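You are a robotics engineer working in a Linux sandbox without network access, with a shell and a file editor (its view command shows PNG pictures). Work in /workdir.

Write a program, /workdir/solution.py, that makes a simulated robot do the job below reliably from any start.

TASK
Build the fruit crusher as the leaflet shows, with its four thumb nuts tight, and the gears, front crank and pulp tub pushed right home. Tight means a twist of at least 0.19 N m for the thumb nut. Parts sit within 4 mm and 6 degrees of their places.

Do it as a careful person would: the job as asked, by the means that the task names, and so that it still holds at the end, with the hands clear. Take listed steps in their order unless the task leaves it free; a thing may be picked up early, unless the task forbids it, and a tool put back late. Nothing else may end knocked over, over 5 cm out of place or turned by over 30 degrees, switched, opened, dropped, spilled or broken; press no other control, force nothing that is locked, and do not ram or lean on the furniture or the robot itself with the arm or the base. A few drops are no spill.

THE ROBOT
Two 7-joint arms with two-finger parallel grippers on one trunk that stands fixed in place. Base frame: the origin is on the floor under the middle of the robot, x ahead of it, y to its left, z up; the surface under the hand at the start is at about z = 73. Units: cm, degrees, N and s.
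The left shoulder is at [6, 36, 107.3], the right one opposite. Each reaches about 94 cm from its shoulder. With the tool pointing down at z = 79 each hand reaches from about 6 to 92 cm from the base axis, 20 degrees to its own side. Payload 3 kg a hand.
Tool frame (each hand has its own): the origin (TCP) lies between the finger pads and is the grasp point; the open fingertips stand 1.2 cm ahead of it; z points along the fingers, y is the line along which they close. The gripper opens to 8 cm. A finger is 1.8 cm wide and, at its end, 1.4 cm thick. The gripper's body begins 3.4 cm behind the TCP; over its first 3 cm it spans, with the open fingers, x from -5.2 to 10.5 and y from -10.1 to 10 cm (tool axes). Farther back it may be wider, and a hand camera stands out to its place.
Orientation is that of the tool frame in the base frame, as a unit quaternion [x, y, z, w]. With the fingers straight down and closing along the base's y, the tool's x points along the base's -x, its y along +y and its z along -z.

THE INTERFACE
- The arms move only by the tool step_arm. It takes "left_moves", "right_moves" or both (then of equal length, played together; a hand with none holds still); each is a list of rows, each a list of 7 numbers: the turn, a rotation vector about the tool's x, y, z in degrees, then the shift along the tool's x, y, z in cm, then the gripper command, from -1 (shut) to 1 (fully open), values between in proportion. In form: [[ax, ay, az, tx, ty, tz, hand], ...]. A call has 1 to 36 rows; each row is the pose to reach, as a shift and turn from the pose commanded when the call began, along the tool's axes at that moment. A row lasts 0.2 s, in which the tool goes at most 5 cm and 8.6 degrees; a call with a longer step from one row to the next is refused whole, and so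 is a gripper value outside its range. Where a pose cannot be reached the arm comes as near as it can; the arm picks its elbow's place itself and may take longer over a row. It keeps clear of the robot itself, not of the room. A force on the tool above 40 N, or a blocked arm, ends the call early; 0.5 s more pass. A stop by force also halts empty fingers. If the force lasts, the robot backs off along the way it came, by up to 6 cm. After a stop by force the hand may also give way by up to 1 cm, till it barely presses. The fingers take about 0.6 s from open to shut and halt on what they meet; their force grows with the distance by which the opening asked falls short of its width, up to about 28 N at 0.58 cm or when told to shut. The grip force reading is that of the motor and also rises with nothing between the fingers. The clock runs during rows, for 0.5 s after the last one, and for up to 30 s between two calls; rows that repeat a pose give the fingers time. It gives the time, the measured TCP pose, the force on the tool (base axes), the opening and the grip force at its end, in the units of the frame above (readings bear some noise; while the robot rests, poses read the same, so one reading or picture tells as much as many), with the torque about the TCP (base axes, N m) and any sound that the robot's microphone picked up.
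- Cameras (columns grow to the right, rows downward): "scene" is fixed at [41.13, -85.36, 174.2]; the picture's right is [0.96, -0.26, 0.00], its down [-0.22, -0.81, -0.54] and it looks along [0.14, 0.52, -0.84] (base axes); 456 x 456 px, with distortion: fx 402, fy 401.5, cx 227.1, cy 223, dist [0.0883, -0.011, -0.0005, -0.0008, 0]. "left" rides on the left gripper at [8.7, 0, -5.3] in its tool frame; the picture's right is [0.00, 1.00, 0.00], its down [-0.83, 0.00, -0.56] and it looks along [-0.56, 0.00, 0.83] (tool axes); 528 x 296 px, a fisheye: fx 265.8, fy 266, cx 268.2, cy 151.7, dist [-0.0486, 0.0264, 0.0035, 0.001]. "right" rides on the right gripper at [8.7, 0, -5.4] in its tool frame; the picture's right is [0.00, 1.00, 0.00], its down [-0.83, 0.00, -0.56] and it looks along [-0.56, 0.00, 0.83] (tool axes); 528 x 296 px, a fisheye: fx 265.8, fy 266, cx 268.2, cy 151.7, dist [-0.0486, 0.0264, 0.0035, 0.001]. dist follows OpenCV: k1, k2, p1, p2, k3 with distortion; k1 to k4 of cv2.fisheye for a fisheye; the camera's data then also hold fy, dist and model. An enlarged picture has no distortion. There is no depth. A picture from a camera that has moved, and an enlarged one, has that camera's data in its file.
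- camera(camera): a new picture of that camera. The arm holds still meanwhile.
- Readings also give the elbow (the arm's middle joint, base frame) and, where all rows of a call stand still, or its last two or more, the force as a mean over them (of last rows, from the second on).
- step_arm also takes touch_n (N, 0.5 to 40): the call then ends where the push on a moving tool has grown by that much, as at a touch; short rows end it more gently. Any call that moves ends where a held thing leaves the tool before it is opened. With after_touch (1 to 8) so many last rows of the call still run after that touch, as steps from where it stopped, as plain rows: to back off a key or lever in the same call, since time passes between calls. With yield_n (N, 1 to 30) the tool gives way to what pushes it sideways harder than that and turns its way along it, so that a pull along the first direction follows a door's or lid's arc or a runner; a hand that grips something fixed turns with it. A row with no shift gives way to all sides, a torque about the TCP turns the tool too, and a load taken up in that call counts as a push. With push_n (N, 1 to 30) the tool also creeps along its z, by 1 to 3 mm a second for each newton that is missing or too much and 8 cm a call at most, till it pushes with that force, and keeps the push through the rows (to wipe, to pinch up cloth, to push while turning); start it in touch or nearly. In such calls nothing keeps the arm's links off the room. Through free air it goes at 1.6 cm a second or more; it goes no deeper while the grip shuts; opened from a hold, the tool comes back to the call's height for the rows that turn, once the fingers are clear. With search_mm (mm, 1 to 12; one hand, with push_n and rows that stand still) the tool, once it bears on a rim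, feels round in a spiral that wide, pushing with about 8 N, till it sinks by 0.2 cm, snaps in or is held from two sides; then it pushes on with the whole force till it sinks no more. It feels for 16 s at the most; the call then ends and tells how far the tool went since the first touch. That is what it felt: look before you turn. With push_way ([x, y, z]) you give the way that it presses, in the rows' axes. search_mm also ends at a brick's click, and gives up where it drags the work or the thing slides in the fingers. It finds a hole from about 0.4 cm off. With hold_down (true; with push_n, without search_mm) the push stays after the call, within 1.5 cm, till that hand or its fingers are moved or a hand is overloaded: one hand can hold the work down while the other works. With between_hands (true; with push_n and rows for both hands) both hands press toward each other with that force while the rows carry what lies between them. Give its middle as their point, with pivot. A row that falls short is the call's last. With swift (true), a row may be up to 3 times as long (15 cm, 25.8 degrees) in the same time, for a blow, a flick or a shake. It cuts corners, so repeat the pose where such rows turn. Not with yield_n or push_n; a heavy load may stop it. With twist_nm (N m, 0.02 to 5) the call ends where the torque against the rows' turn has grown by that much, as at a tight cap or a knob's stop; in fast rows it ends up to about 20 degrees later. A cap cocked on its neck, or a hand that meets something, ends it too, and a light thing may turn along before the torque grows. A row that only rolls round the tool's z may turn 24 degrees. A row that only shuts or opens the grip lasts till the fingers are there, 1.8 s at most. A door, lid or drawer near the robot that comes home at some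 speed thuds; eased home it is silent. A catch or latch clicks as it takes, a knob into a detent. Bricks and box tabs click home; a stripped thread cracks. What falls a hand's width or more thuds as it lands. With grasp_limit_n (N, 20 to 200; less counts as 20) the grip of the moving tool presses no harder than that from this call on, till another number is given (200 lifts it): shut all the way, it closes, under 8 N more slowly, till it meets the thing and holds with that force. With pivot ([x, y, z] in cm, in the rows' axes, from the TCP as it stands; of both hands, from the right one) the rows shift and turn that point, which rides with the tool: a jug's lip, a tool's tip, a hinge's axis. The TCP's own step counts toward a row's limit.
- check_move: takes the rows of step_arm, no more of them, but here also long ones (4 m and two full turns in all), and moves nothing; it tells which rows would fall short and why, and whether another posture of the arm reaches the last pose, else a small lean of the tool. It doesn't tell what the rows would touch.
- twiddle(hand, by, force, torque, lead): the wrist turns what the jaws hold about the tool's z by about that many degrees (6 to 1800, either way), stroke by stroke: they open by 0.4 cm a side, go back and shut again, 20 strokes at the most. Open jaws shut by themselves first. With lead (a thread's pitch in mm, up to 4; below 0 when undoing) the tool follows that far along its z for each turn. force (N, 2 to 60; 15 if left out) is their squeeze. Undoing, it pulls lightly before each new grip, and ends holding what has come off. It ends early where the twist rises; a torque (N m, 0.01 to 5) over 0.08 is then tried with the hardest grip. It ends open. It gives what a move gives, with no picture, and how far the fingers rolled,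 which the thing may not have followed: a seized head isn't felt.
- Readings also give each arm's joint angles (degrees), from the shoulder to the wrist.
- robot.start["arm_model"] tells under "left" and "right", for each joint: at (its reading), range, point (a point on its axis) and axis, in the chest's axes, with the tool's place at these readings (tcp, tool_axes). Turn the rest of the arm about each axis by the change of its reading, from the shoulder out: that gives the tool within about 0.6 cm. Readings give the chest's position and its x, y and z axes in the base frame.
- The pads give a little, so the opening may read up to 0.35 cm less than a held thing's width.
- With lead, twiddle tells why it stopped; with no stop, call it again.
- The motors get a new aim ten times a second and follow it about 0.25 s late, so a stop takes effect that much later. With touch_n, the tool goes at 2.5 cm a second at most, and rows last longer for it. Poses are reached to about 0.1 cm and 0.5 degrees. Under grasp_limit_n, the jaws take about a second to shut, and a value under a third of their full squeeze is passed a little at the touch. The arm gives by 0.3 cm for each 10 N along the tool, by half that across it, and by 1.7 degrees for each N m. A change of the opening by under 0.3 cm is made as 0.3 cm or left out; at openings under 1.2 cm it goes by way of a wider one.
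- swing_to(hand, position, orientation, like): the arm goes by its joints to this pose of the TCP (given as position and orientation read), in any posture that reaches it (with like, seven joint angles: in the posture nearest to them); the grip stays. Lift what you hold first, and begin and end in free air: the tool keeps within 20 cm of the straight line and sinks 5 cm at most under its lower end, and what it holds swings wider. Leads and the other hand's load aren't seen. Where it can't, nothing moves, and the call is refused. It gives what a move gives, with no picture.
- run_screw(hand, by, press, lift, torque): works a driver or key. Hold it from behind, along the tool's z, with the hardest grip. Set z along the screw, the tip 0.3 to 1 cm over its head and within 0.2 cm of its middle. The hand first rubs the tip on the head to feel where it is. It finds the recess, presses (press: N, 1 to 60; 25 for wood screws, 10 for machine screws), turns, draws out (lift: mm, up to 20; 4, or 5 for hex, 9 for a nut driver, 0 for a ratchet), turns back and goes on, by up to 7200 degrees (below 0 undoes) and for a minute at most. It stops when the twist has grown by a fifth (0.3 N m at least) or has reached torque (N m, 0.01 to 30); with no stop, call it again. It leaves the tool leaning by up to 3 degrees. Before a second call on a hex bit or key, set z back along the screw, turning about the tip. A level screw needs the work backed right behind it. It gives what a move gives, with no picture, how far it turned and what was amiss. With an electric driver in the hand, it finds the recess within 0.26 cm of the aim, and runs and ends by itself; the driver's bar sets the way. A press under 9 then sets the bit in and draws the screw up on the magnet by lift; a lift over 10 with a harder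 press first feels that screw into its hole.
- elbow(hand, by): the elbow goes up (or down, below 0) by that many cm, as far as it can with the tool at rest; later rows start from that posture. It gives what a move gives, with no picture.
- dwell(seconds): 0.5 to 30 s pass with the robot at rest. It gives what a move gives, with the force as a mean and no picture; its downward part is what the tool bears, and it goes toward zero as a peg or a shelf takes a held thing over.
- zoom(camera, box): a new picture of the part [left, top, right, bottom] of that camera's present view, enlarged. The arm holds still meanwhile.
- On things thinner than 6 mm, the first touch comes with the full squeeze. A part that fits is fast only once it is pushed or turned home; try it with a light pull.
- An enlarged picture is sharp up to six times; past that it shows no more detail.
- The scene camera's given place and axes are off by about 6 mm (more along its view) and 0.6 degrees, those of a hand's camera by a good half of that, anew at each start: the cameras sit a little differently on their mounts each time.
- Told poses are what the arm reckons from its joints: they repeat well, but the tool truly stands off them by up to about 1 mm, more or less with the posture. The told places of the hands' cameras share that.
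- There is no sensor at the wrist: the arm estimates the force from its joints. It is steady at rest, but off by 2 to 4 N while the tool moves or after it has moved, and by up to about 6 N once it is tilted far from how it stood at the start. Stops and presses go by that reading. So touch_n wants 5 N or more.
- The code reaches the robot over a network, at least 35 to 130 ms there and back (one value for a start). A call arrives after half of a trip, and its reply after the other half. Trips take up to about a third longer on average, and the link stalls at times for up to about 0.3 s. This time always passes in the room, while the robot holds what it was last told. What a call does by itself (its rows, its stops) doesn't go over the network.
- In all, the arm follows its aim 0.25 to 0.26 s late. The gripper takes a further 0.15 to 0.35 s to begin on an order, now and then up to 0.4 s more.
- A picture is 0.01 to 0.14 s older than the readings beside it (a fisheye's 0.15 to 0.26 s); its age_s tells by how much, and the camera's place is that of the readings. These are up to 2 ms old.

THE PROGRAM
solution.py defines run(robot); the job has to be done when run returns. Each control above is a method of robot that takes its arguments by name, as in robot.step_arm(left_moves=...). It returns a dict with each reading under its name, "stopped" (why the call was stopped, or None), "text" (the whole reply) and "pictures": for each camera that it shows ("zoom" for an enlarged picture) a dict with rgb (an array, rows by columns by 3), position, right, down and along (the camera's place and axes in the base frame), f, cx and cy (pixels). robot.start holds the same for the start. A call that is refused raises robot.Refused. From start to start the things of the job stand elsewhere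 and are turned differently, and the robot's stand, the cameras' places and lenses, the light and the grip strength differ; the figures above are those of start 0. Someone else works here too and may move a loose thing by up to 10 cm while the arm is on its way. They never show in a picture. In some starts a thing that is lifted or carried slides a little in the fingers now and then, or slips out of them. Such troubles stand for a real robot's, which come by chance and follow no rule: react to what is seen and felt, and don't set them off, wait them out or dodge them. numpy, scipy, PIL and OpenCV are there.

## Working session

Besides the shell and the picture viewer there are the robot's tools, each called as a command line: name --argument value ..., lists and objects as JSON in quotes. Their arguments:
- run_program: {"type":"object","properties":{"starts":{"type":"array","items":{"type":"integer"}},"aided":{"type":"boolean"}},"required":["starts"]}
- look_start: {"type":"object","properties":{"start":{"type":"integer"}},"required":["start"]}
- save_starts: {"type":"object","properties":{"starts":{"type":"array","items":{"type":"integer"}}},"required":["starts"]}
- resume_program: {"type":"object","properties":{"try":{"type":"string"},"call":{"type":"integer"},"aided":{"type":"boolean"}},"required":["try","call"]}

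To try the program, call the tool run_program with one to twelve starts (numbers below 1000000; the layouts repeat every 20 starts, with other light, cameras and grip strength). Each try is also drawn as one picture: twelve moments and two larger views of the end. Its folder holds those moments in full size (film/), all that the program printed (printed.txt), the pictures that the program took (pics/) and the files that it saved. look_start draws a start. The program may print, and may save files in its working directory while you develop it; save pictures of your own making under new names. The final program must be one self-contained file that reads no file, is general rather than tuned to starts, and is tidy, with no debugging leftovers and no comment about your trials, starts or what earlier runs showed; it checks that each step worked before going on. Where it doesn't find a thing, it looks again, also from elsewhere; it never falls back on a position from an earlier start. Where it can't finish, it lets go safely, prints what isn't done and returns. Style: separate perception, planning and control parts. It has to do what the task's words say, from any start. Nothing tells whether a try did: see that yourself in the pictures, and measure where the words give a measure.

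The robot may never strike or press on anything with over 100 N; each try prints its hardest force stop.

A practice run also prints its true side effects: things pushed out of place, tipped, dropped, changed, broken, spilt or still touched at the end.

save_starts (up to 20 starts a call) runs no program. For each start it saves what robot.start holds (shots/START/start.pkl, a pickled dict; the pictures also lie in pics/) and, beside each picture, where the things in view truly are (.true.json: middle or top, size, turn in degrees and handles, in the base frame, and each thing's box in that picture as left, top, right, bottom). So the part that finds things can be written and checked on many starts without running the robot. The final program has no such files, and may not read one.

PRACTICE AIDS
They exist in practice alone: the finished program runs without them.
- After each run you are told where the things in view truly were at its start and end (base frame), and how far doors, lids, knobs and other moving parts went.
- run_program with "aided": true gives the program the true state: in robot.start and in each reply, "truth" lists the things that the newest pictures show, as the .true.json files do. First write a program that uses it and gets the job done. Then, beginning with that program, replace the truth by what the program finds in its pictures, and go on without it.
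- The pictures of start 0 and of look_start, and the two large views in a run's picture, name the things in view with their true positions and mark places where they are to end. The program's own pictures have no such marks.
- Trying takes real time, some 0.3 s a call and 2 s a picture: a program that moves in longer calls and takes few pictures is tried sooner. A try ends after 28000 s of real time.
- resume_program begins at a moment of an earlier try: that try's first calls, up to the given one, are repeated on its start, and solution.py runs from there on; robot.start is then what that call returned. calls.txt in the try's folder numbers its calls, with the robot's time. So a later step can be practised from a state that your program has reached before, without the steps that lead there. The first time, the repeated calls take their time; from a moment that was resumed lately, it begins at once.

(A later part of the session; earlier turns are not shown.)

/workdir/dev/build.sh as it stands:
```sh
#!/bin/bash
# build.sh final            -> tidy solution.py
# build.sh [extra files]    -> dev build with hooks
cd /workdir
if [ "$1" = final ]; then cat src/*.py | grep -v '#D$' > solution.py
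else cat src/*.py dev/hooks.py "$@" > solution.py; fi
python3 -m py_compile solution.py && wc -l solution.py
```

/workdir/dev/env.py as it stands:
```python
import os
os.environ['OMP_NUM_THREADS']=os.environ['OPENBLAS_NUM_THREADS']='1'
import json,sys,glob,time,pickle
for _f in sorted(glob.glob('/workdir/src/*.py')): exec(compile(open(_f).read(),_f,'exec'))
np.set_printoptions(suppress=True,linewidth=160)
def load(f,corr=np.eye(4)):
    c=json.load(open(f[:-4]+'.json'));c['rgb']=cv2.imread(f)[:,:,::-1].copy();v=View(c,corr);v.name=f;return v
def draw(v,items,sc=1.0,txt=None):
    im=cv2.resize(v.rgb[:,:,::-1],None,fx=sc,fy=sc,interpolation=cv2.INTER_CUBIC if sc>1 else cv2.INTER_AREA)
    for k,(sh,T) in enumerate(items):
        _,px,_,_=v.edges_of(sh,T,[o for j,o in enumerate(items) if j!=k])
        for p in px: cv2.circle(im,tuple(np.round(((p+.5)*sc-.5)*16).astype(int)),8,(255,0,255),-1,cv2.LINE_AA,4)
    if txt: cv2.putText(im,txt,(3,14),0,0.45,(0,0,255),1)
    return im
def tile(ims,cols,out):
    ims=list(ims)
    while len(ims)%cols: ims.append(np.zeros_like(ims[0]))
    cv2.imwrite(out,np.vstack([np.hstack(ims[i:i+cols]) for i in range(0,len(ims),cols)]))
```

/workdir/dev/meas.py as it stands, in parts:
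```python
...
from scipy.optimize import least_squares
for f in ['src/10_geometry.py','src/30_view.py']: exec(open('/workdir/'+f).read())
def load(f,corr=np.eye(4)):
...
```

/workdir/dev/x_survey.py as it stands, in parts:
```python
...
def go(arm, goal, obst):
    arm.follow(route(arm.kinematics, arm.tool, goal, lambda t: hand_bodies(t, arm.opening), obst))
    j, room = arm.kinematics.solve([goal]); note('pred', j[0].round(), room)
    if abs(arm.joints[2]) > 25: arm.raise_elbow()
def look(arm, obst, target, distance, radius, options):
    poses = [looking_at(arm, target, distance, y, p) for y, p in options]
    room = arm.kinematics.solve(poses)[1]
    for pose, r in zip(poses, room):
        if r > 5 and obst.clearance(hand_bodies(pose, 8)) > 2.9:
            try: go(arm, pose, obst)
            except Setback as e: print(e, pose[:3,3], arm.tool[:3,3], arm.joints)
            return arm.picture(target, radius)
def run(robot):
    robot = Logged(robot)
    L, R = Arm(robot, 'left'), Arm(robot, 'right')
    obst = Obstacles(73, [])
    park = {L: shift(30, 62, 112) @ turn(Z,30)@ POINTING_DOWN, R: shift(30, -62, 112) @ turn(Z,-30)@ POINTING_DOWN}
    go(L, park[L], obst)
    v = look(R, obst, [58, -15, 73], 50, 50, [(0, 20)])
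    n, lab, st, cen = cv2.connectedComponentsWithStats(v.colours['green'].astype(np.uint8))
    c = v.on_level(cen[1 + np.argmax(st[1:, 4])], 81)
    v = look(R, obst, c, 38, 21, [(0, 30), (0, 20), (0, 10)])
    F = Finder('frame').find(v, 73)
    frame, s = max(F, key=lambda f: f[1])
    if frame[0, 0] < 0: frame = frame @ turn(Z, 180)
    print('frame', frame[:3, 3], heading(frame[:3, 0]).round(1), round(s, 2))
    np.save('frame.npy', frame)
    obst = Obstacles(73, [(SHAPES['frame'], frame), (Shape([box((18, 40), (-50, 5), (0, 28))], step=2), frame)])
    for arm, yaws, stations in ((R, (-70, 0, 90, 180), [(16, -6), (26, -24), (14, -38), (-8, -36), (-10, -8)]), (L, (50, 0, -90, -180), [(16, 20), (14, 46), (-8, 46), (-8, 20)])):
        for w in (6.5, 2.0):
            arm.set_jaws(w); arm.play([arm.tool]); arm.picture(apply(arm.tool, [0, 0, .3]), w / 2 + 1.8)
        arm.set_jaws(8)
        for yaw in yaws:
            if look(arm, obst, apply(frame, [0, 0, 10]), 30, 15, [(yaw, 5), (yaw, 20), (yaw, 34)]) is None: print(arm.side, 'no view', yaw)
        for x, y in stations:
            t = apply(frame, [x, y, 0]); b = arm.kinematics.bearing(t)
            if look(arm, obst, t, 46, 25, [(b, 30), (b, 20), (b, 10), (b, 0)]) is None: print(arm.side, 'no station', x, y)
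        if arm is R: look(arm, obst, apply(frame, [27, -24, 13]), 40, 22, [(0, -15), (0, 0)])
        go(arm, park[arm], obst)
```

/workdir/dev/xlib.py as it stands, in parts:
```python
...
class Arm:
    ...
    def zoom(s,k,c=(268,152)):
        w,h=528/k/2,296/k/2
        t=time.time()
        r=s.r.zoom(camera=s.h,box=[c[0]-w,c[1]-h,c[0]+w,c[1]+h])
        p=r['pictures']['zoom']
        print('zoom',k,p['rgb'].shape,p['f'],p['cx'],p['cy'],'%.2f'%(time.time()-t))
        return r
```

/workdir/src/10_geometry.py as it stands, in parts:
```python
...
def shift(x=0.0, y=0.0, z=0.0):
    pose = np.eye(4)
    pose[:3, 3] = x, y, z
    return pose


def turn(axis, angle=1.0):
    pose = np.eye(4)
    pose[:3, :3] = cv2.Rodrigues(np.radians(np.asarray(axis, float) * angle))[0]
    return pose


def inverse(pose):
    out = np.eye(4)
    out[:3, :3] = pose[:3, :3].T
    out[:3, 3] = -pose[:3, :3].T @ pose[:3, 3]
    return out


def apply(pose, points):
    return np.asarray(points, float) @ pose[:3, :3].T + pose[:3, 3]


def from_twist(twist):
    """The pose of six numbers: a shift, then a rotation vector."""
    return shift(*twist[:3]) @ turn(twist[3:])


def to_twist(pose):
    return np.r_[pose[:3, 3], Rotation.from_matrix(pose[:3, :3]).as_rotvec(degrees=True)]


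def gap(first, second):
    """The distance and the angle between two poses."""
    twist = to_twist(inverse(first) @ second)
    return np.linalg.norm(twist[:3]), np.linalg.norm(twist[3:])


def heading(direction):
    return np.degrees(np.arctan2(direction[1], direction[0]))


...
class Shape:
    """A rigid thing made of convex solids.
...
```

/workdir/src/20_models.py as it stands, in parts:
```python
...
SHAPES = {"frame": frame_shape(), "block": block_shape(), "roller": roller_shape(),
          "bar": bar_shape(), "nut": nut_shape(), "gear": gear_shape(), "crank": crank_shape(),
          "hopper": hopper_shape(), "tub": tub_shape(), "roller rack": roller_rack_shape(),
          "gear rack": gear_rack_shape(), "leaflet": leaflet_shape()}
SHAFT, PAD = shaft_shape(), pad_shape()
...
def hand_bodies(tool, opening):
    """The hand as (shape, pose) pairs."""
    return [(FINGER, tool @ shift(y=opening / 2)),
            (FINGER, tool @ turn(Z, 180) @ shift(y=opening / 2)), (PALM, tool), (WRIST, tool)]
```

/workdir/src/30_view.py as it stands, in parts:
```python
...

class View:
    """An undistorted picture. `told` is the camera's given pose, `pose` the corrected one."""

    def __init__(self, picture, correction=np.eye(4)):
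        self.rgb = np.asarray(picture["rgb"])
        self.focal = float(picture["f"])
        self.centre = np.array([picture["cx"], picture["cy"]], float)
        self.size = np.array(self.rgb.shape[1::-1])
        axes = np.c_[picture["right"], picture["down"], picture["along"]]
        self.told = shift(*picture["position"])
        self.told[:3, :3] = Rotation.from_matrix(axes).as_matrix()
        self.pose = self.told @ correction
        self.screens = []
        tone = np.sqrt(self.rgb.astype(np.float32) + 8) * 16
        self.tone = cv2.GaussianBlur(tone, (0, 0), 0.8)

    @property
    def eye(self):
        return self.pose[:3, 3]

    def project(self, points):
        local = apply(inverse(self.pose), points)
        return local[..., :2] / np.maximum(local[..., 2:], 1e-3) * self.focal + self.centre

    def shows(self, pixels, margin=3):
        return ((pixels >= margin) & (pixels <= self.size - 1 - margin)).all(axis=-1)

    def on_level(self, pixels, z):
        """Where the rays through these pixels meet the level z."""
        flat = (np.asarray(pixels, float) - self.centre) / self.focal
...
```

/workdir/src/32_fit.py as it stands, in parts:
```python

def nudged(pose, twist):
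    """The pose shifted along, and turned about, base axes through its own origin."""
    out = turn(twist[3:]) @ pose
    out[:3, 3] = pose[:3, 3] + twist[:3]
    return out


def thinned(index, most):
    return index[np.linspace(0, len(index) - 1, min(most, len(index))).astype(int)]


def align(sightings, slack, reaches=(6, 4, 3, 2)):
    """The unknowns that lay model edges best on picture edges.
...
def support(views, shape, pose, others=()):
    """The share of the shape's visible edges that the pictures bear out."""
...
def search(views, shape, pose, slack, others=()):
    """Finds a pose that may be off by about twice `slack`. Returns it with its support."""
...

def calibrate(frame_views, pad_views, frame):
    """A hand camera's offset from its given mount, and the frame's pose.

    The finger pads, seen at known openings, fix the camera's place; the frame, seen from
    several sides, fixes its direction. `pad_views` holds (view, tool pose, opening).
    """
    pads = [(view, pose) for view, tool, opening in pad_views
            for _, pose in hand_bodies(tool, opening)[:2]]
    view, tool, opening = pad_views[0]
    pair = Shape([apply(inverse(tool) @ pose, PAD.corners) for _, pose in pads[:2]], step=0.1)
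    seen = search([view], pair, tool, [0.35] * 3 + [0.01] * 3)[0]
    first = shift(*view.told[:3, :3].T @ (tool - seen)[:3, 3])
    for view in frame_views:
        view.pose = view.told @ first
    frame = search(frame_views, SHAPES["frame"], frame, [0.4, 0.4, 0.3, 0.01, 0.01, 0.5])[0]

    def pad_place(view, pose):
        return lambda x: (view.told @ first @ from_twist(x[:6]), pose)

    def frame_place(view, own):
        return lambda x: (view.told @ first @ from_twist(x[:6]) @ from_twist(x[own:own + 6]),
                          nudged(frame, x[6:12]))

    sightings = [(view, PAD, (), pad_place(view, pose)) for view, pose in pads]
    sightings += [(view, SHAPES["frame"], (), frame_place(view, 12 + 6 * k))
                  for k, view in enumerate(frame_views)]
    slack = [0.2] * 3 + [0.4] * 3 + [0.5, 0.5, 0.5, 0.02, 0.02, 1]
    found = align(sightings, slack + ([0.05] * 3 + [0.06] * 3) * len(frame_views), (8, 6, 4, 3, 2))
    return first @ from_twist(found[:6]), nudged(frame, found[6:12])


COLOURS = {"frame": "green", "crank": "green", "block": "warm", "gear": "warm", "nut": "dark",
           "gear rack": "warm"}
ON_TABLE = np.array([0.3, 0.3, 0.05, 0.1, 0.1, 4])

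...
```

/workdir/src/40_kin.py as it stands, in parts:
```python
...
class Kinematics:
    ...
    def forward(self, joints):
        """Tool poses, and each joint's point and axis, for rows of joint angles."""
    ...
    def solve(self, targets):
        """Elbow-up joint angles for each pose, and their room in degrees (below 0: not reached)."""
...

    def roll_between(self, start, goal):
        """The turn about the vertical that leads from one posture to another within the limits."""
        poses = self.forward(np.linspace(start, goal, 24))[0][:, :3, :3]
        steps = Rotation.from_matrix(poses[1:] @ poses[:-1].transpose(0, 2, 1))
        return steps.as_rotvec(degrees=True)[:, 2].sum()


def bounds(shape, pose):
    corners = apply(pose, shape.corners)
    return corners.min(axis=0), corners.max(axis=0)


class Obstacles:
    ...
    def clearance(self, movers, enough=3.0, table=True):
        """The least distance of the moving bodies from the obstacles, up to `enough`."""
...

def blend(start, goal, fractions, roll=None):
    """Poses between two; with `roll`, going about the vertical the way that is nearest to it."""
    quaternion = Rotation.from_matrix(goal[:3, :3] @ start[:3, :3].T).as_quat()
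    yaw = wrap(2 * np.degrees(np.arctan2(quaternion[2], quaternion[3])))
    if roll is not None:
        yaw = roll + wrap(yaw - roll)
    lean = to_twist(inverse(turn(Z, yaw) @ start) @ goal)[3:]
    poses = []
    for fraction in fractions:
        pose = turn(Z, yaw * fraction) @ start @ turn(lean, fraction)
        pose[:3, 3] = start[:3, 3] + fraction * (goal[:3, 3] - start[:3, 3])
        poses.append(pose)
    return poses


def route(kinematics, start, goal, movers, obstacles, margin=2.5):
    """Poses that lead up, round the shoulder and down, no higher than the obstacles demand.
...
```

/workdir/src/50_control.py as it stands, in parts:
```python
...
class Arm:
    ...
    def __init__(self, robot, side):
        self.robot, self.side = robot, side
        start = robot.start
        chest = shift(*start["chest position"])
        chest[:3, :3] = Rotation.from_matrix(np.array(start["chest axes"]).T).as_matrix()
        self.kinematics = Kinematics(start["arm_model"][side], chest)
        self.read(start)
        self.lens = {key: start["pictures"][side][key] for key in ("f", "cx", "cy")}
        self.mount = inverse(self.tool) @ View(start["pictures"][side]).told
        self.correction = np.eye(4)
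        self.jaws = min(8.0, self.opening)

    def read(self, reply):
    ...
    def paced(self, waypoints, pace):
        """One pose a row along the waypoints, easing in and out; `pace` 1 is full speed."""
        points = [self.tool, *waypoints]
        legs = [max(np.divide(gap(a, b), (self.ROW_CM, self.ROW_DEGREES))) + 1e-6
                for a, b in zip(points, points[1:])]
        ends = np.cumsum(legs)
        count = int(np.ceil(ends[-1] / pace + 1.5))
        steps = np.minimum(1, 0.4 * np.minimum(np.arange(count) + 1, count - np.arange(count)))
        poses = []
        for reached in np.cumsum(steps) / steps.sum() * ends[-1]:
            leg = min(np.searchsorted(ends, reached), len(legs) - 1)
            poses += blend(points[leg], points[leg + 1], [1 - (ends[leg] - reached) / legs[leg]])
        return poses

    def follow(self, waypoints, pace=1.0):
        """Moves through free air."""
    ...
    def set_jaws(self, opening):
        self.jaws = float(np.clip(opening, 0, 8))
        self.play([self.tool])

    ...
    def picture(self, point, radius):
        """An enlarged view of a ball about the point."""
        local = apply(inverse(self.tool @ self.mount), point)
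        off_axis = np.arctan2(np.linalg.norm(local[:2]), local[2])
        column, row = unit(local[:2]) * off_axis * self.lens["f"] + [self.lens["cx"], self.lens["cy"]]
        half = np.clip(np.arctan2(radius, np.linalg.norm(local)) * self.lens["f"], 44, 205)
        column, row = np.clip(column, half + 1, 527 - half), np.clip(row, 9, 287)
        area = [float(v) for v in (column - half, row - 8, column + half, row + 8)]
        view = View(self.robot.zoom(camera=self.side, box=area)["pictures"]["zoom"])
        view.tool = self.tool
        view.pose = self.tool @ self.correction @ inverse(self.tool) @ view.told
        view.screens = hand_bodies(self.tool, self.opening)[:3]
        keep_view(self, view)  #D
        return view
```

View /workdir/view/a.png

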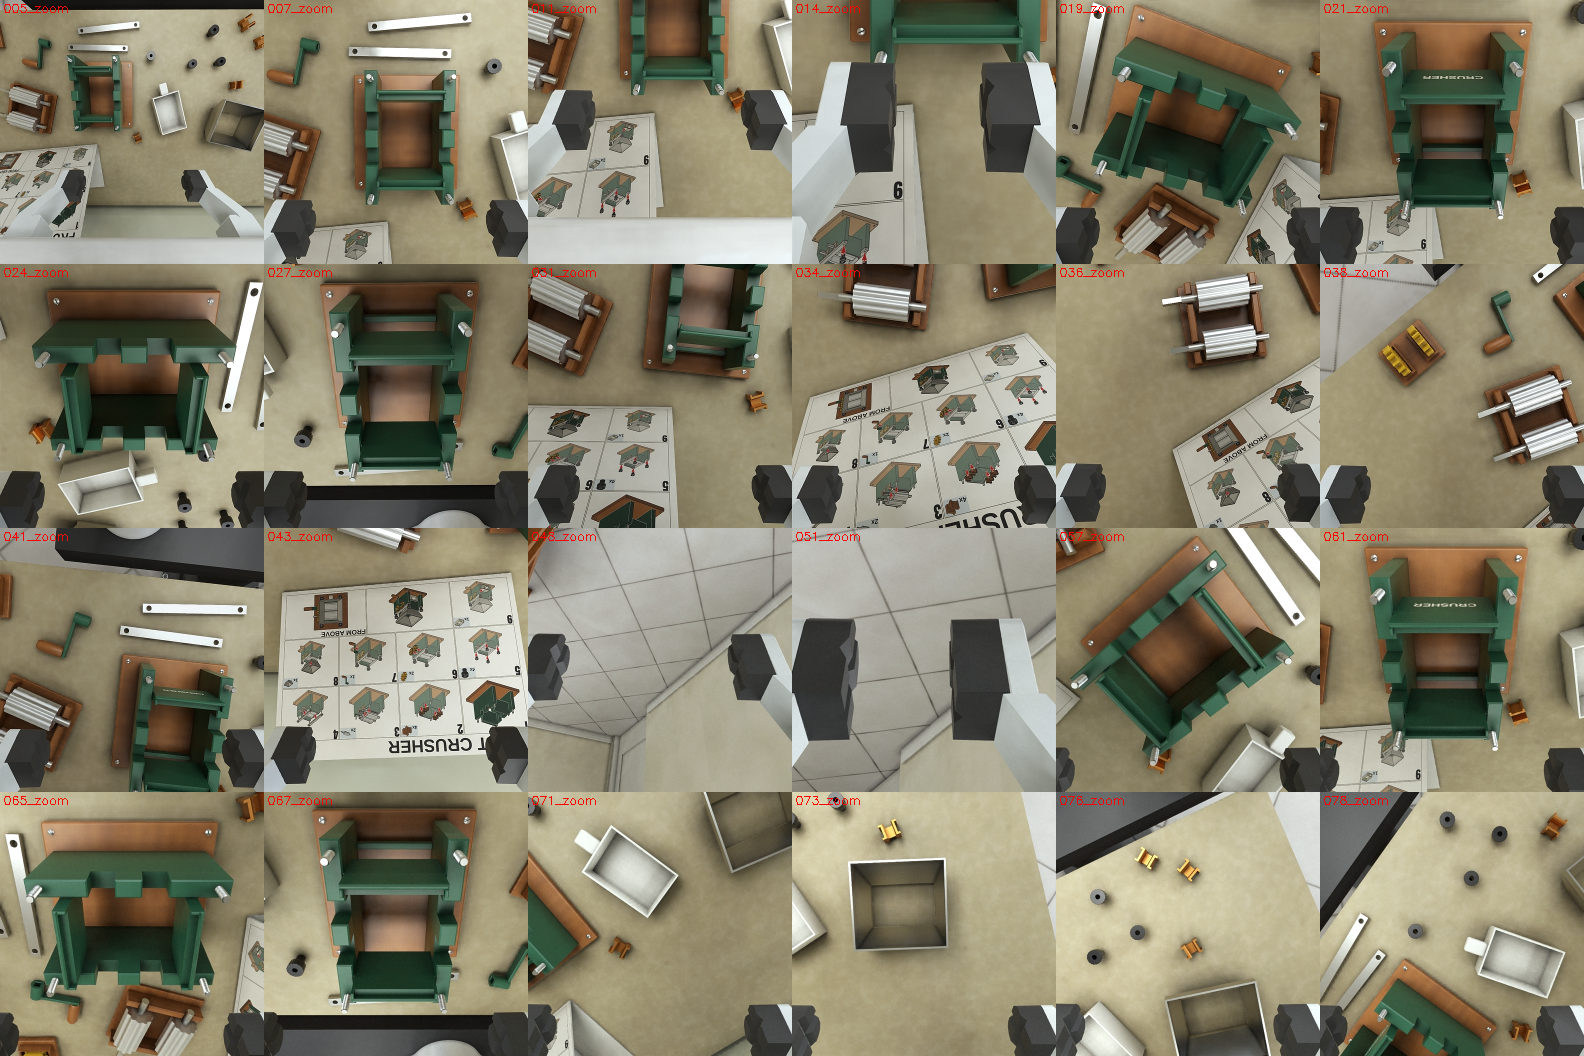

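```bash
cd /workdir && cat >> dev/env.py <<'EOF'
def loadrun(run):
    run=run if '/' in run else glob.glob(f'/workdir/runs/{run}*')[0]
    recs=[]
    with open(run+'/views.pkl','rb') as f:
        while True:
            try: recs.append(pickle.load(f))
            except EOFError: break
    files=sorted(glob.glob(run+'/pics/*_zoom.png'),key=lambda f:int(f.split('/')[-1].split('_')[0]))[-len(recs):]
    out=[]
    for f,r in zip(files,recs):
        v=load(f); v.__dict__.update(r); v.screens=hand_bodies(v.tool,v.opening)[:3]; v.pose=v.corrected(r['correction']); out.append(v)
    return out
def note(*a): pass
EOF
sed -i 's/def load(f,corr=np.eye(4)):/def load(f):/; s/v=View(c,corr)/v=View(c,np.eye(4),8)/' dev/env.py
python3 - <<'EOF'
s=open('src/30_view.py').read()
a=s.index('class View'); b=s.index('    @property\n    def eye')
s=s[:a]+'''class View:
    """An undistorted picture from a hand camera, with the tool's pose and opening at the time.

    `told` is the camera's given pose and `pose` the one in use.
    """

    def __init__(self, picture, tool, opening):
        self.rgb = np.asarray(picture["rgb"])
        self.focal = float(picture["f"])
        self.centre = np.array([picture["cx"], picture["cy"]], float)
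        self.size = np.array(self.rgb.shape[1::-1])
        self.told = from_axes(picture["position"], [picture[k] for k in ("right", "down", "along")])
        self.pose, self.tool, self.opening = self.told, tool, opening
        self.screens = hand_bodies(tool, opening)[:3]
        tone = np.sqrt(self.rgb.astype(np.float32) + 8) * 16
        self.tone = cv2.GaussianBlur(tone, (0, 0), 0.8)

    def corrected(self, offset):
        """The camera's pose if it sits off its given mount by this twist, in the tool's axes."""
        return nudged(self.told, (np.reshape(offset, (2, 3)) @ self.tool[:3, :3].T).ravel())

'''+s[b:]
open('src/30_view.py','w').write(s)
s=open('src/32_fit.py').read()
a=s.index('def nudged'); b=s.index('def thinned')
nud=s[a:b]; s=s[:a]+s[b:]
a=s.index('def calibrate'); b=s.index('COLOURS = ')
s=s[:a]+'''def calibrate(frame_views, pad_views, frame):
    """A hand camera's offset from its given mount, and the frame's pose.

    The finger pads, seen at known openings, fix the camera's place; the frame, seen from
    several sides, fixes its direction.
    """
    view = pad_views[-1]
    pair = Shape([apply(inverse(view.tool) @ pose, PAD.corners) for _, pose in view.screens[:2]],
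                 step=0.1)
    pads = [(view, pose) for view in pad_views for _, pose in view.screens[:2]]
    for view in pad_views:
        view.screens = []
    seen = search([view], pair, view.tool, [0.3] * 3 + [0.01] * 3)[0]
    first = np.r_[apply(inverse(seen), view.tool[:3, 3]), 0, 0, 0]
    for view in frame_views:
        view.pose = view.corrected(first)
    frame = search(frame_views, SHAPES["frame"], frame, [0.4, 0.4, 0.3, 0.01, 0.01, 0.5])[0]

    def pad_place(view, pose):
        return lambda x: (view.corrected(first + x[:6]), pose)

    def frame_place(view, own):
        return lambda x: (view.corrected(first + x[:6] + x[own:own + 6]), nudged(frame, x[6:12]))

    sightings = [(view, PAD, (), pad_place(view, pose)) for view, pose in pads]
    sightings += [(view, SHAPES["frame"], (), frame_place(view, 12 + 6 * k))
                  for k, view in enumerate(frame_views)]
    slack = [0.2] * 3 + [0.4] * 3 + [0.5, 0.5, 0.5, 0.02, 0.02, 1]
    found = align(sightings, slack + ([0.05] * 3 + [0.06] * 3) * len(frame_views), (8, 6, 4, 3, 2))
    calibrate.found = found  #D
    return first + found[:6], nudged(frame, found[6:12])


'''+s[b:]
open('src/32_fit.py','w').write(s)
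s=open('src/10_geometry.py').read()
s=s.replace('def to_twist(pose):','''def from_axes(origin, axes):
    pose = shift(*origin)
    pose[:3, :3] = Rotation.from_matrix(np.transpose(axes)).as_matrix()
    return pose


'''+nud+'def to_twist(pose):')
a=s.index('def from_twist'); b=s.index('def from_axes'); s=s[:a]+s[b:]
s=s.replace('"""The pose shifted along, and turned about, base axes through its own origin."""','"""The pose after a twist (a shift and a rotation vector) in base axes at its own origin."""')
open('src/10_geometry.py','w').write(s)
s=open('src/50_control.py').read()
s=s.replace('''        chest = shift(*start["chest position"])
        chest[:3, :3] = Rotation.from_matrix(np.array(start["chest axes"]).T).as_matrix()
''','''        chest = from_axes(start["chest position"], start["chest axes"])
''').replace('View(start["pictures"][side]).told','View(start["pictures"][side], self.tool, self.opening).told').replace('self.correction = np.eye(4)','self.correction = np.zeros(6)')
a=s.index('        view = View(self.robot.zoom'); b=s.index('        keep_view')
s=s[:a]+'''        reply = self.robot.zoom(camera=self.side, box=area)
        view = View(reply["pictures"]["zoom"], self.tool, self.opening)
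        view.pose = view.corrected(self.correction)
'''+s[b:]
open('src/50_control.py','w').write(s)
EOF
sed -i "s/v.pose=v.corrected(r\['correction'\])/v.pose=v.corrected(r['correction'] if r['correction'].shape==(6,) else np.zeros(6))/" dev/env.py
cat > dev/t_cal.py <<'EOF'
exec(open('/workdir/dev/env.py').read())
ims=[]
for run in sys.argv[1:]:
    V=loadrun(run); fr=np.load(os.path.dirname(V[0].name)+'/../frame.npy'); fr=shift(*fr[:3,3])@turn(Z,heading(fr[:3,0]))
    for side in ('right','left'):
        W=[v for v in V if v.side==side]
        if run==sys.argv[1]: print(np.std([(inverse(v.tool)@v.told)[:3,3] for v in W],axis=0))
        pads=[v for v in W if v.opening<7]; k=W.index(pads[-1])
        fv=[v for v in W[k+1:k+5] if v.focal>505]
        scr=[v.screens for v in pads]
        t=time.time(); c,f=calibrate(fv,pads,fr)
        print(run,side,len(fv),c.round(2),to_twist(f).round(2),round(time.time()-t,1),[round(support([v],SHAPES['frame'],f),2) for v in fv]); print(calibrate.found[12:].reshape(-1,6).round(2))
        ims+=[draw(v,[(PAD,p) for _,p in s[:2]]) for v,s in zip(pads,scr)]+[draw(fv[0],[(SHAPES['frame'],f)])]
tile(ims[:9],3,'view/a.png')
EOF
python3 dev/t_cal.py 010_start38 010_start37
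```

```text
[0.07091011 0.06036643 0.02574712]
010_start38 right 4 [ 0.26 -0.31 -0.54 -0.09  0.01 -0.15] [ 44.86 -24.91  73.25   0.     0.02   0.16] 2.0 [np.float64(0.76), np.float64(0.73), np.float64(0.77), np.float64(0.71)]
[[-0.05  0.02 -0.02 -0.05 -0.01 -0.01]
 [-0.03  0.04 -0.04  0.02 -0.02 -0.02]
 [-0.07  0.03  0.03  0.03 -0.02 -0.03]
 [-0.05  0.07  0.02 -0.01 -0.01  0.  ]]
[0.02557227 0.03469305 0.01229865]
010_start38 left 4 [ 0.05  0.47  0.53 -0.   -0.42  0.04] [ 44.96 -25.02  73.16   0.01   0.01  -0.09] 2.0 [np.float64(0.82), np.float64(0.7), np.float64(0.78), np.float64(0.68)]
[[-0.07  0.02  0.02  0.03 -0.03  0.01]
 [-0.14  0.01 -0.08 -0.01 -0.03 -0.02]
 [-0.1  -0.02  0.   -0.02  0.01 -0.01]
 [-0.15 -0.04  0.   -0.02 -0.05  0.03]]
010_start37 right 4 [-0.54 -0.03 -0.07 -0.25  0.02 -0.03] [ 74.86 -15.    73.2   -0.03   0.01   0.06] 1.7 [np.float64(0.73), np.float64(0.71), np.float64(0.73), np.float64(0.64)]
[[ 0.01  0.   -0.   -0.02  0.   -0.04]
 [ 0.02  0.   -0.01  0.03 -0.01 -0.  ]
 [-0.02 -0.    0.01  0.02  0.03 -0.  ]
 [ 0.01  0.03  0.01 -0.04 -0.03  0.03]]
010_start37 left 1 [ 0.43 -0.06 -0.48  0.04  0.06 -0.09] [ 75.12 -15.05  73.33   0.    -0.     0.16] 0.5 [np.float64(0.78)]
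[[ 0.    0.   -0.   -0.   -0.01 -0.  ]]
```

View /workdir/view/a.png

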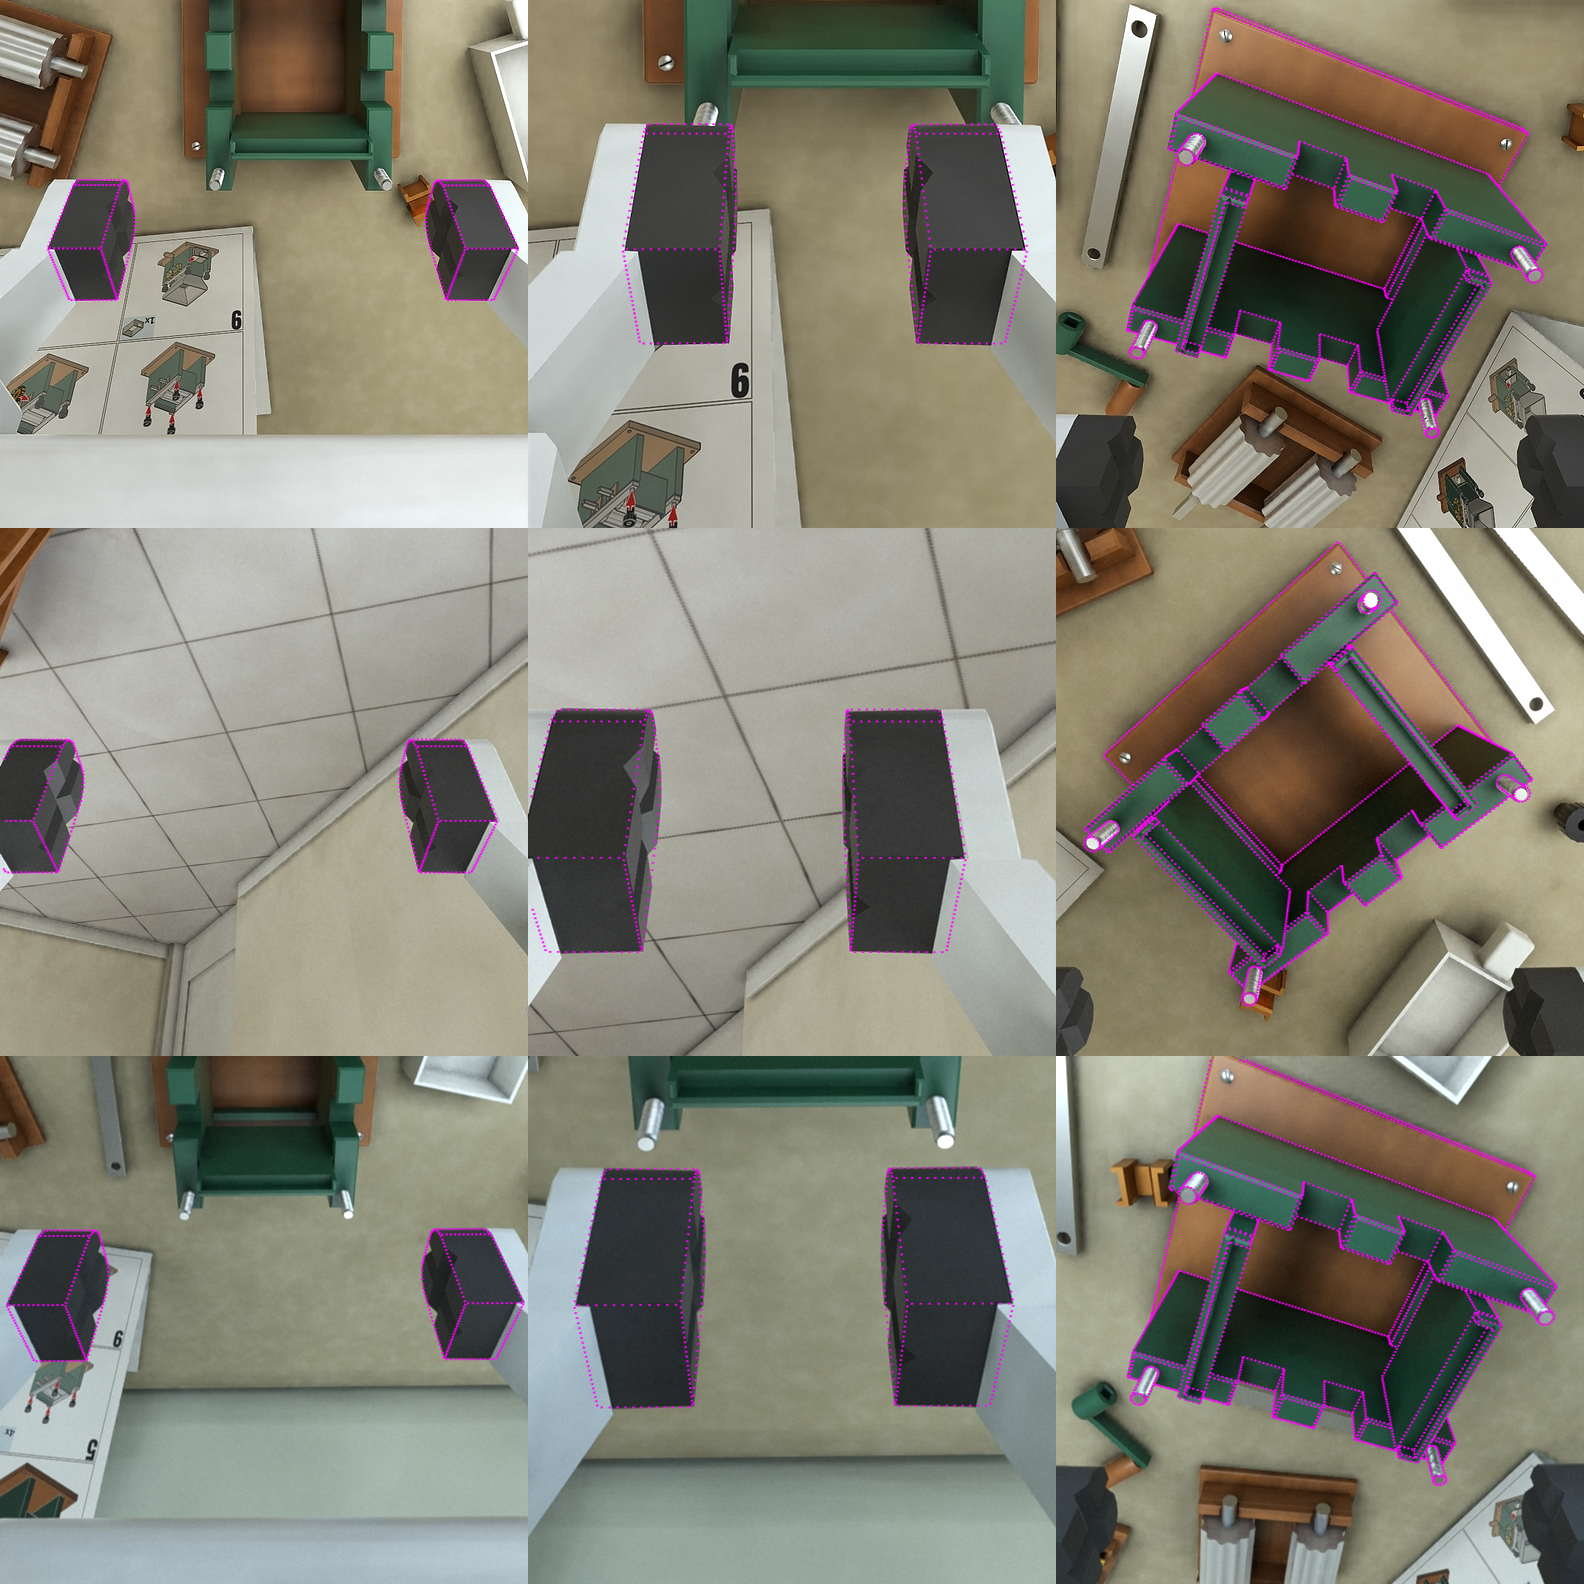

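```bash
cd /workdir && python3 - <<'EOF'
s=open('src/40_kin.py').read()
a=s.index('    def roll_between'); b=s.index('def bounds'); s=s[:a].rstrip()+'\n\n\n'+s[b:]
a=s.index('def blend'); s=s[:a]+'''def route(kinematics, joints, start, goal, movers, obstacles, margin=2.5):
    """Poses that lead up, across as the joints go, and down, no higher than obstacles demand.

    `movers` gives the hand's bodies, with its load, at a tool pose.
    """
    final = kinematics.solve([goal])[0][0]
    count = 2 + int(max(gap(start, goal)[0] / 2.5, np.abs(final - joints)[3:].max() / 10))
    fractions = np.linspace(0, 1, count)
    swing = kinematics.forward(np.linspace(joints, final, count))[0]
    first, last = twist_between(swing[0], start), twist_between(swing[-1], goal)
    across = [nudged(pose, first + part * (last - first)) for pose, part in zip(swing, fractions)]
    for pose, z in zip(across, np.linspace(start[2, 3], goal[2, 3], count)):
        pose[2, 3] = z

    def raised(pose):
        return shift(z=max(0, height - pose[2, 3])) @ pose

    height = min(start[2, 3], goal[2, 3])
    for pose in across:
        while obstacles.clearance(movers(raised(pose)), margin) < margin:
            height = max(height, pose[2, 3]) + 1
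    return [raised(pose) for pose in across] + [goal]
'''
open('src/40_kin.py','w').write(s)
s=open('src/10_geometry.py').read()
s=s.replace('def gap(first','''def twist_between(start, goal):
    spin = Rotation.from_matrix(goal[:3, :3] @ start[:3, :3].T)
    return np.r_[goal[:3, 3] - start[:3, 3], spin.as_rotvec(degrees=True)]


def blend(start, goal, fraction):
    return nudged(start, fraction * twist_between(start, goal))


def gap(first''').replace('twist = to_twist(inverse(first) @ second)','twist = twist_between(first, second)')
open('src/10_geometry.py','w').write(s)
s=open('src/50_control.py').read()
s=s.replace("poses += blend(points[leg], points[leg + 1], [1 - (ends[leg] - reached) / legs[leg]])","poses.append(blend(points[leg + 1], points[leg], (ends[leg] - reached) / legs[leg]))")
s=s.replace("reply = self.robot.zoom(camera=self.side, box=area)","self.robot.dwell(seconds=1)\n        reply = self.read(self.robot.zoom(camera=self.side, box=area))")
open('src/50_control.py','w').write(s)
s=open('dev/x_survey.py').read()
s=s.replace('route(arm.kinematics, arm.tool','route(arm.kinematics, arm.joints, arm.tool')
open('dev/x_survey.py','w').write(s)
a=s.index('    for arm, yaws, stations')
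s=s[:a]+'''    R.follow([shift(-20, 10, 3) @ R.tool])
    for k in range(5):
        r = robot.dwell(seconds=0.5) if k else None
        if r: note('settle', r['right_position'], r['right_orientation'])
    r = robot.check_move(right_moves=[[0,0,0,-70,0,0,1]]); note(list(r), r['text'][:600])
    for arm, yaws in ((R, (-70, 0, 90, 180)), (L, (50, 0, -90, -180))):
        for k, yaw in enumerate(yaws):
            look(arm, obst, apply(frame, [0, 0, 10]), 44, 15, [(yaw, 22), (yaw, 34)])
            look(arm, obst, apply(frame, [0, 0, 11]), 17, 13, [(yaw, 0), (yaw, 20), (yaw, 34)])
        go(arm, park[arm], obst)
        for w in (7.0, 4.5, 2.0):
            arm.set_jaws(w); arm.picture(apply(arm.tool, [0, 0, .3]), w / 2 + 2.4)
'''
open('dev/x_cal.py','w').write(s)
EOF
dev/build.sh dev/x_cal.py; cat dev/meas.py dev/m_frame.py
```

```text
998 solution.py
import json,sys,glob
from scipy.optimize import least_squares
for f in ['src/10_geometry.py','src/30_view.py']: exec(open('/workdir/'+f).read())
def load(f,corr=np.eye(4)):
    c=json.load(open(f[:-4]+'.json'));c['rgb']=cv2.imread(f)[:,:,::-1].copy();return View(c,corr)
def V(run,k,corr=np.eye(4)): return load(glob.glob(f'/workdir/runs/{run:03d}_*/pics/{k:03d}_zoom.png')[0],corr)
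def draw(v,items,sc=1.15):
    im=cv2.resize(v.rgb[:,:,::-1],None,fx=sc,fy=sc,interpolation=cv2.INTER_CUBIC)
    for k,(sh,T) in enumerate(items):
        _,px,_,_=v.edges_of(sh,T,[o for j,o in enumerate(items) if j!=k])
        for p in px: cv2.circle(im,tuple(np.round(((p+.5)*sc-.5)*16).astype(int)),12,(255,0,255),-1,cv2.LINE_AA,4)
    return im
def tile(ims,cols,out):
    ims=list(ims)
    while len(ims)%cols: ims.append(np.zeros_like(ims[0]))
    cv2.imwrite(out,np.vstack([np.hstack(ims[i:i+cols]) for i in range(0,len(ims),cols)]))
def allv(g): return np.vstack(list(g[0])+[m[0] for m in g[1]])
def bind(sh,g):
    # express each sample as a blend of two vertices
    I=np.zeros((len(sh.points),2),int);Fr=np.zeros(len(sh.points));done=np.zeros(len(sh.points),bool);o=0
    for s in list(g[0])+[m[0] for m in g[1]]:
        d=s[None]-sh.points[:,None];t=unit(sh.tangents)[:,None];al=(d*t).sum(2);off=np.linalg.norm(d-al[...,None]*t,axis=2)
        a=np.where((off<1e-6)&(al<0),al,-1e9);b=np.where((off<1e-6)&(al>0),al,1e9)
        ok=(a.max(1)>-1e8)&(b.min(1)<1e8)&~done
        I[ok,0]=a.argmax(1)[ok]+o;I[ok,1]=b.argmin(1)[ok]+o;Fr[ok]=(-a.max(1)/(b.min(1)-a.max(1)))[ok];done|=ok;o+=len(s)
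    assert done.all()
    return I,Fr
def measure(make,par,fixed,T,views,reaches=(12,8,6,4,3,2,2),step=0.2,cam_sig=(.3,.3),view_sig=(.05,.1),others=(),psig=0.3,osig=(2,2,.01,.01,.01,5)):
    names=[k for k in par if k not in fixed];p0=np.array([par[k] for k in names],float);n=len(names)
    x=np.zeros(n+12+6*len(views));base=[v.pose.copy() for v in views]
    sig=np.r_[[psig*(10 if k.startswith('ang') else 1) for k in names],osig,np.repeat(cam_sig,3),np.tile(np.repeat(view_sig,3),len(views))]
    def unpack(x):
        q=dict(par);q.update(zip(names,p0+x[:n]))
        for k,v in enumerate(views): v.pose=base[k]@from_twist(x[n+6:n+12])@from_twist(x[n+12+6*k:n+18+6*k])
        return q,shift(*T[:3,3])@from_twist(x[n:n+6])@shift(*-T[:3,3])@T
    for it,reach in enumerate(reaches):
        q,P=unpack(x);g=make(**q);sh=Shape(*g,step=step);I,Fr=bind(sh,g);C=[]
        for v in views:
            idx,px,nm,ln=v.edges_of(sh,P,others);off,tr=v.nearest_steps(px,nm,reach);ok=tr>0
            C.append((idx[ok],(px+nm*off[:,None])[ok],nm[ok],np.sqrt(tr*np.minimum(ln,6)/6)[ok]))
        s=sig.copy()
        if it<2: s[:n]*=0.003
        def res(x,raw=False):
            q,P=unpack(x);A=allv(make(**q));pts=apply(P,A[I[:,0]]*(1-Fr[:,None])+A[I[:,1]]*Fr[:,None])
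            r=np.concatenate([((v.project(pts[i])-t)*nm).sum(1) for v,(i,t,nm,w) in zip(views,C)]);w=np.concatenate([c[3] for c in C])
            if raw: return r
            c=reach/4
            return np.r_[w*np.sign(r)*c*np.sqrt(np.log1p((r/c)**2)),x/s]
        x=least_squares(res,x,x_scale=s,max_nfev=6).x
    q,P=unpack(x)
    print('med res',np.median(abs(res(x,True))).round(2),{k:round(float(q[k]),3) for k in names});print('pose',to_twist(P).round(2),'cam',x[n+6:n+12].round(3))
    print('views',x[n+12:].reshape(-1,6).std(0).round(3))
    return Shape(*make(**q),step=step),P,from_twist(x[n+6:n+12])
exec(open('/workdir/dev/meas.py').read())
def make(bx,by,bz,wx,wi,wo,wz,n0,n1,nz,ch,ci,co,cb,cz,ri,ry,rj,rz,rx,sx,sy,sr,sz,t0,t1,tz):
    S=[box(bx,by,(0,bz)),box((t0,t1),wi,(bz,tz))]
    for s in (1,-1):
        ys=(s*wi,s*wo);yc=(s*(wi+ch),s*(wo-ch))
        S.append(box(wx,ys,(bz,nz)))
        S.append(np.vstack([box(n0,ys,(nz,wz-ch)),box(n0-ch,yc,(wz,))]))
        S.append(box((s*ci,s*co),wi,(cb,cz)))
        S.append(box((s*ri,s*co),ry,(cz,rz)))
        for e in (1,-1):
            S.append(np.vstack([box((e*n1,e*wx),ys,(nz,wz-ch)),box((e*(n1+ch),e*(wx-ch)),yc,(wz,))]))
            S.append(lathe((sr,wz),(sr,sz),sides=20)+[e*sx,s*sy,0])
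            S.append(box((e*rx,e*ri),(s*rj,s*ry),(cz,rz)))
    return S,[]
par=dict(bx=10.9,by=9.9,bz=1.6,wx=9.7,wi=4.7,wo=6.5,wz=12.4,n0=1.45,n1=4.05,nz=9.7,ch=.15,ci=5.45,co=6.65,cb=7.3,cz=14.5,ri=6.3,ry=4.55,rj=4.3,rz=15.2,rx=5.6,sx=8.6,sy=5.6,sr=.4,sz=14.8,t0=6.8,t1=7.6,tz=2.6)
views=[V(5,k) for k in (4,7,9,13,15)]
sh,P,c=measure(make,par,[],shift(55,-4.9,73)@turn(Z,.4),views,reaches=(12,8,8,6,4,3,2,2))
np.save('dev/cR.npy',c)
tile([draw(v,[(sh,P)],1.7) for v in [views[1],views[2],views[3],views[4]]],2,'view/a.png')
```

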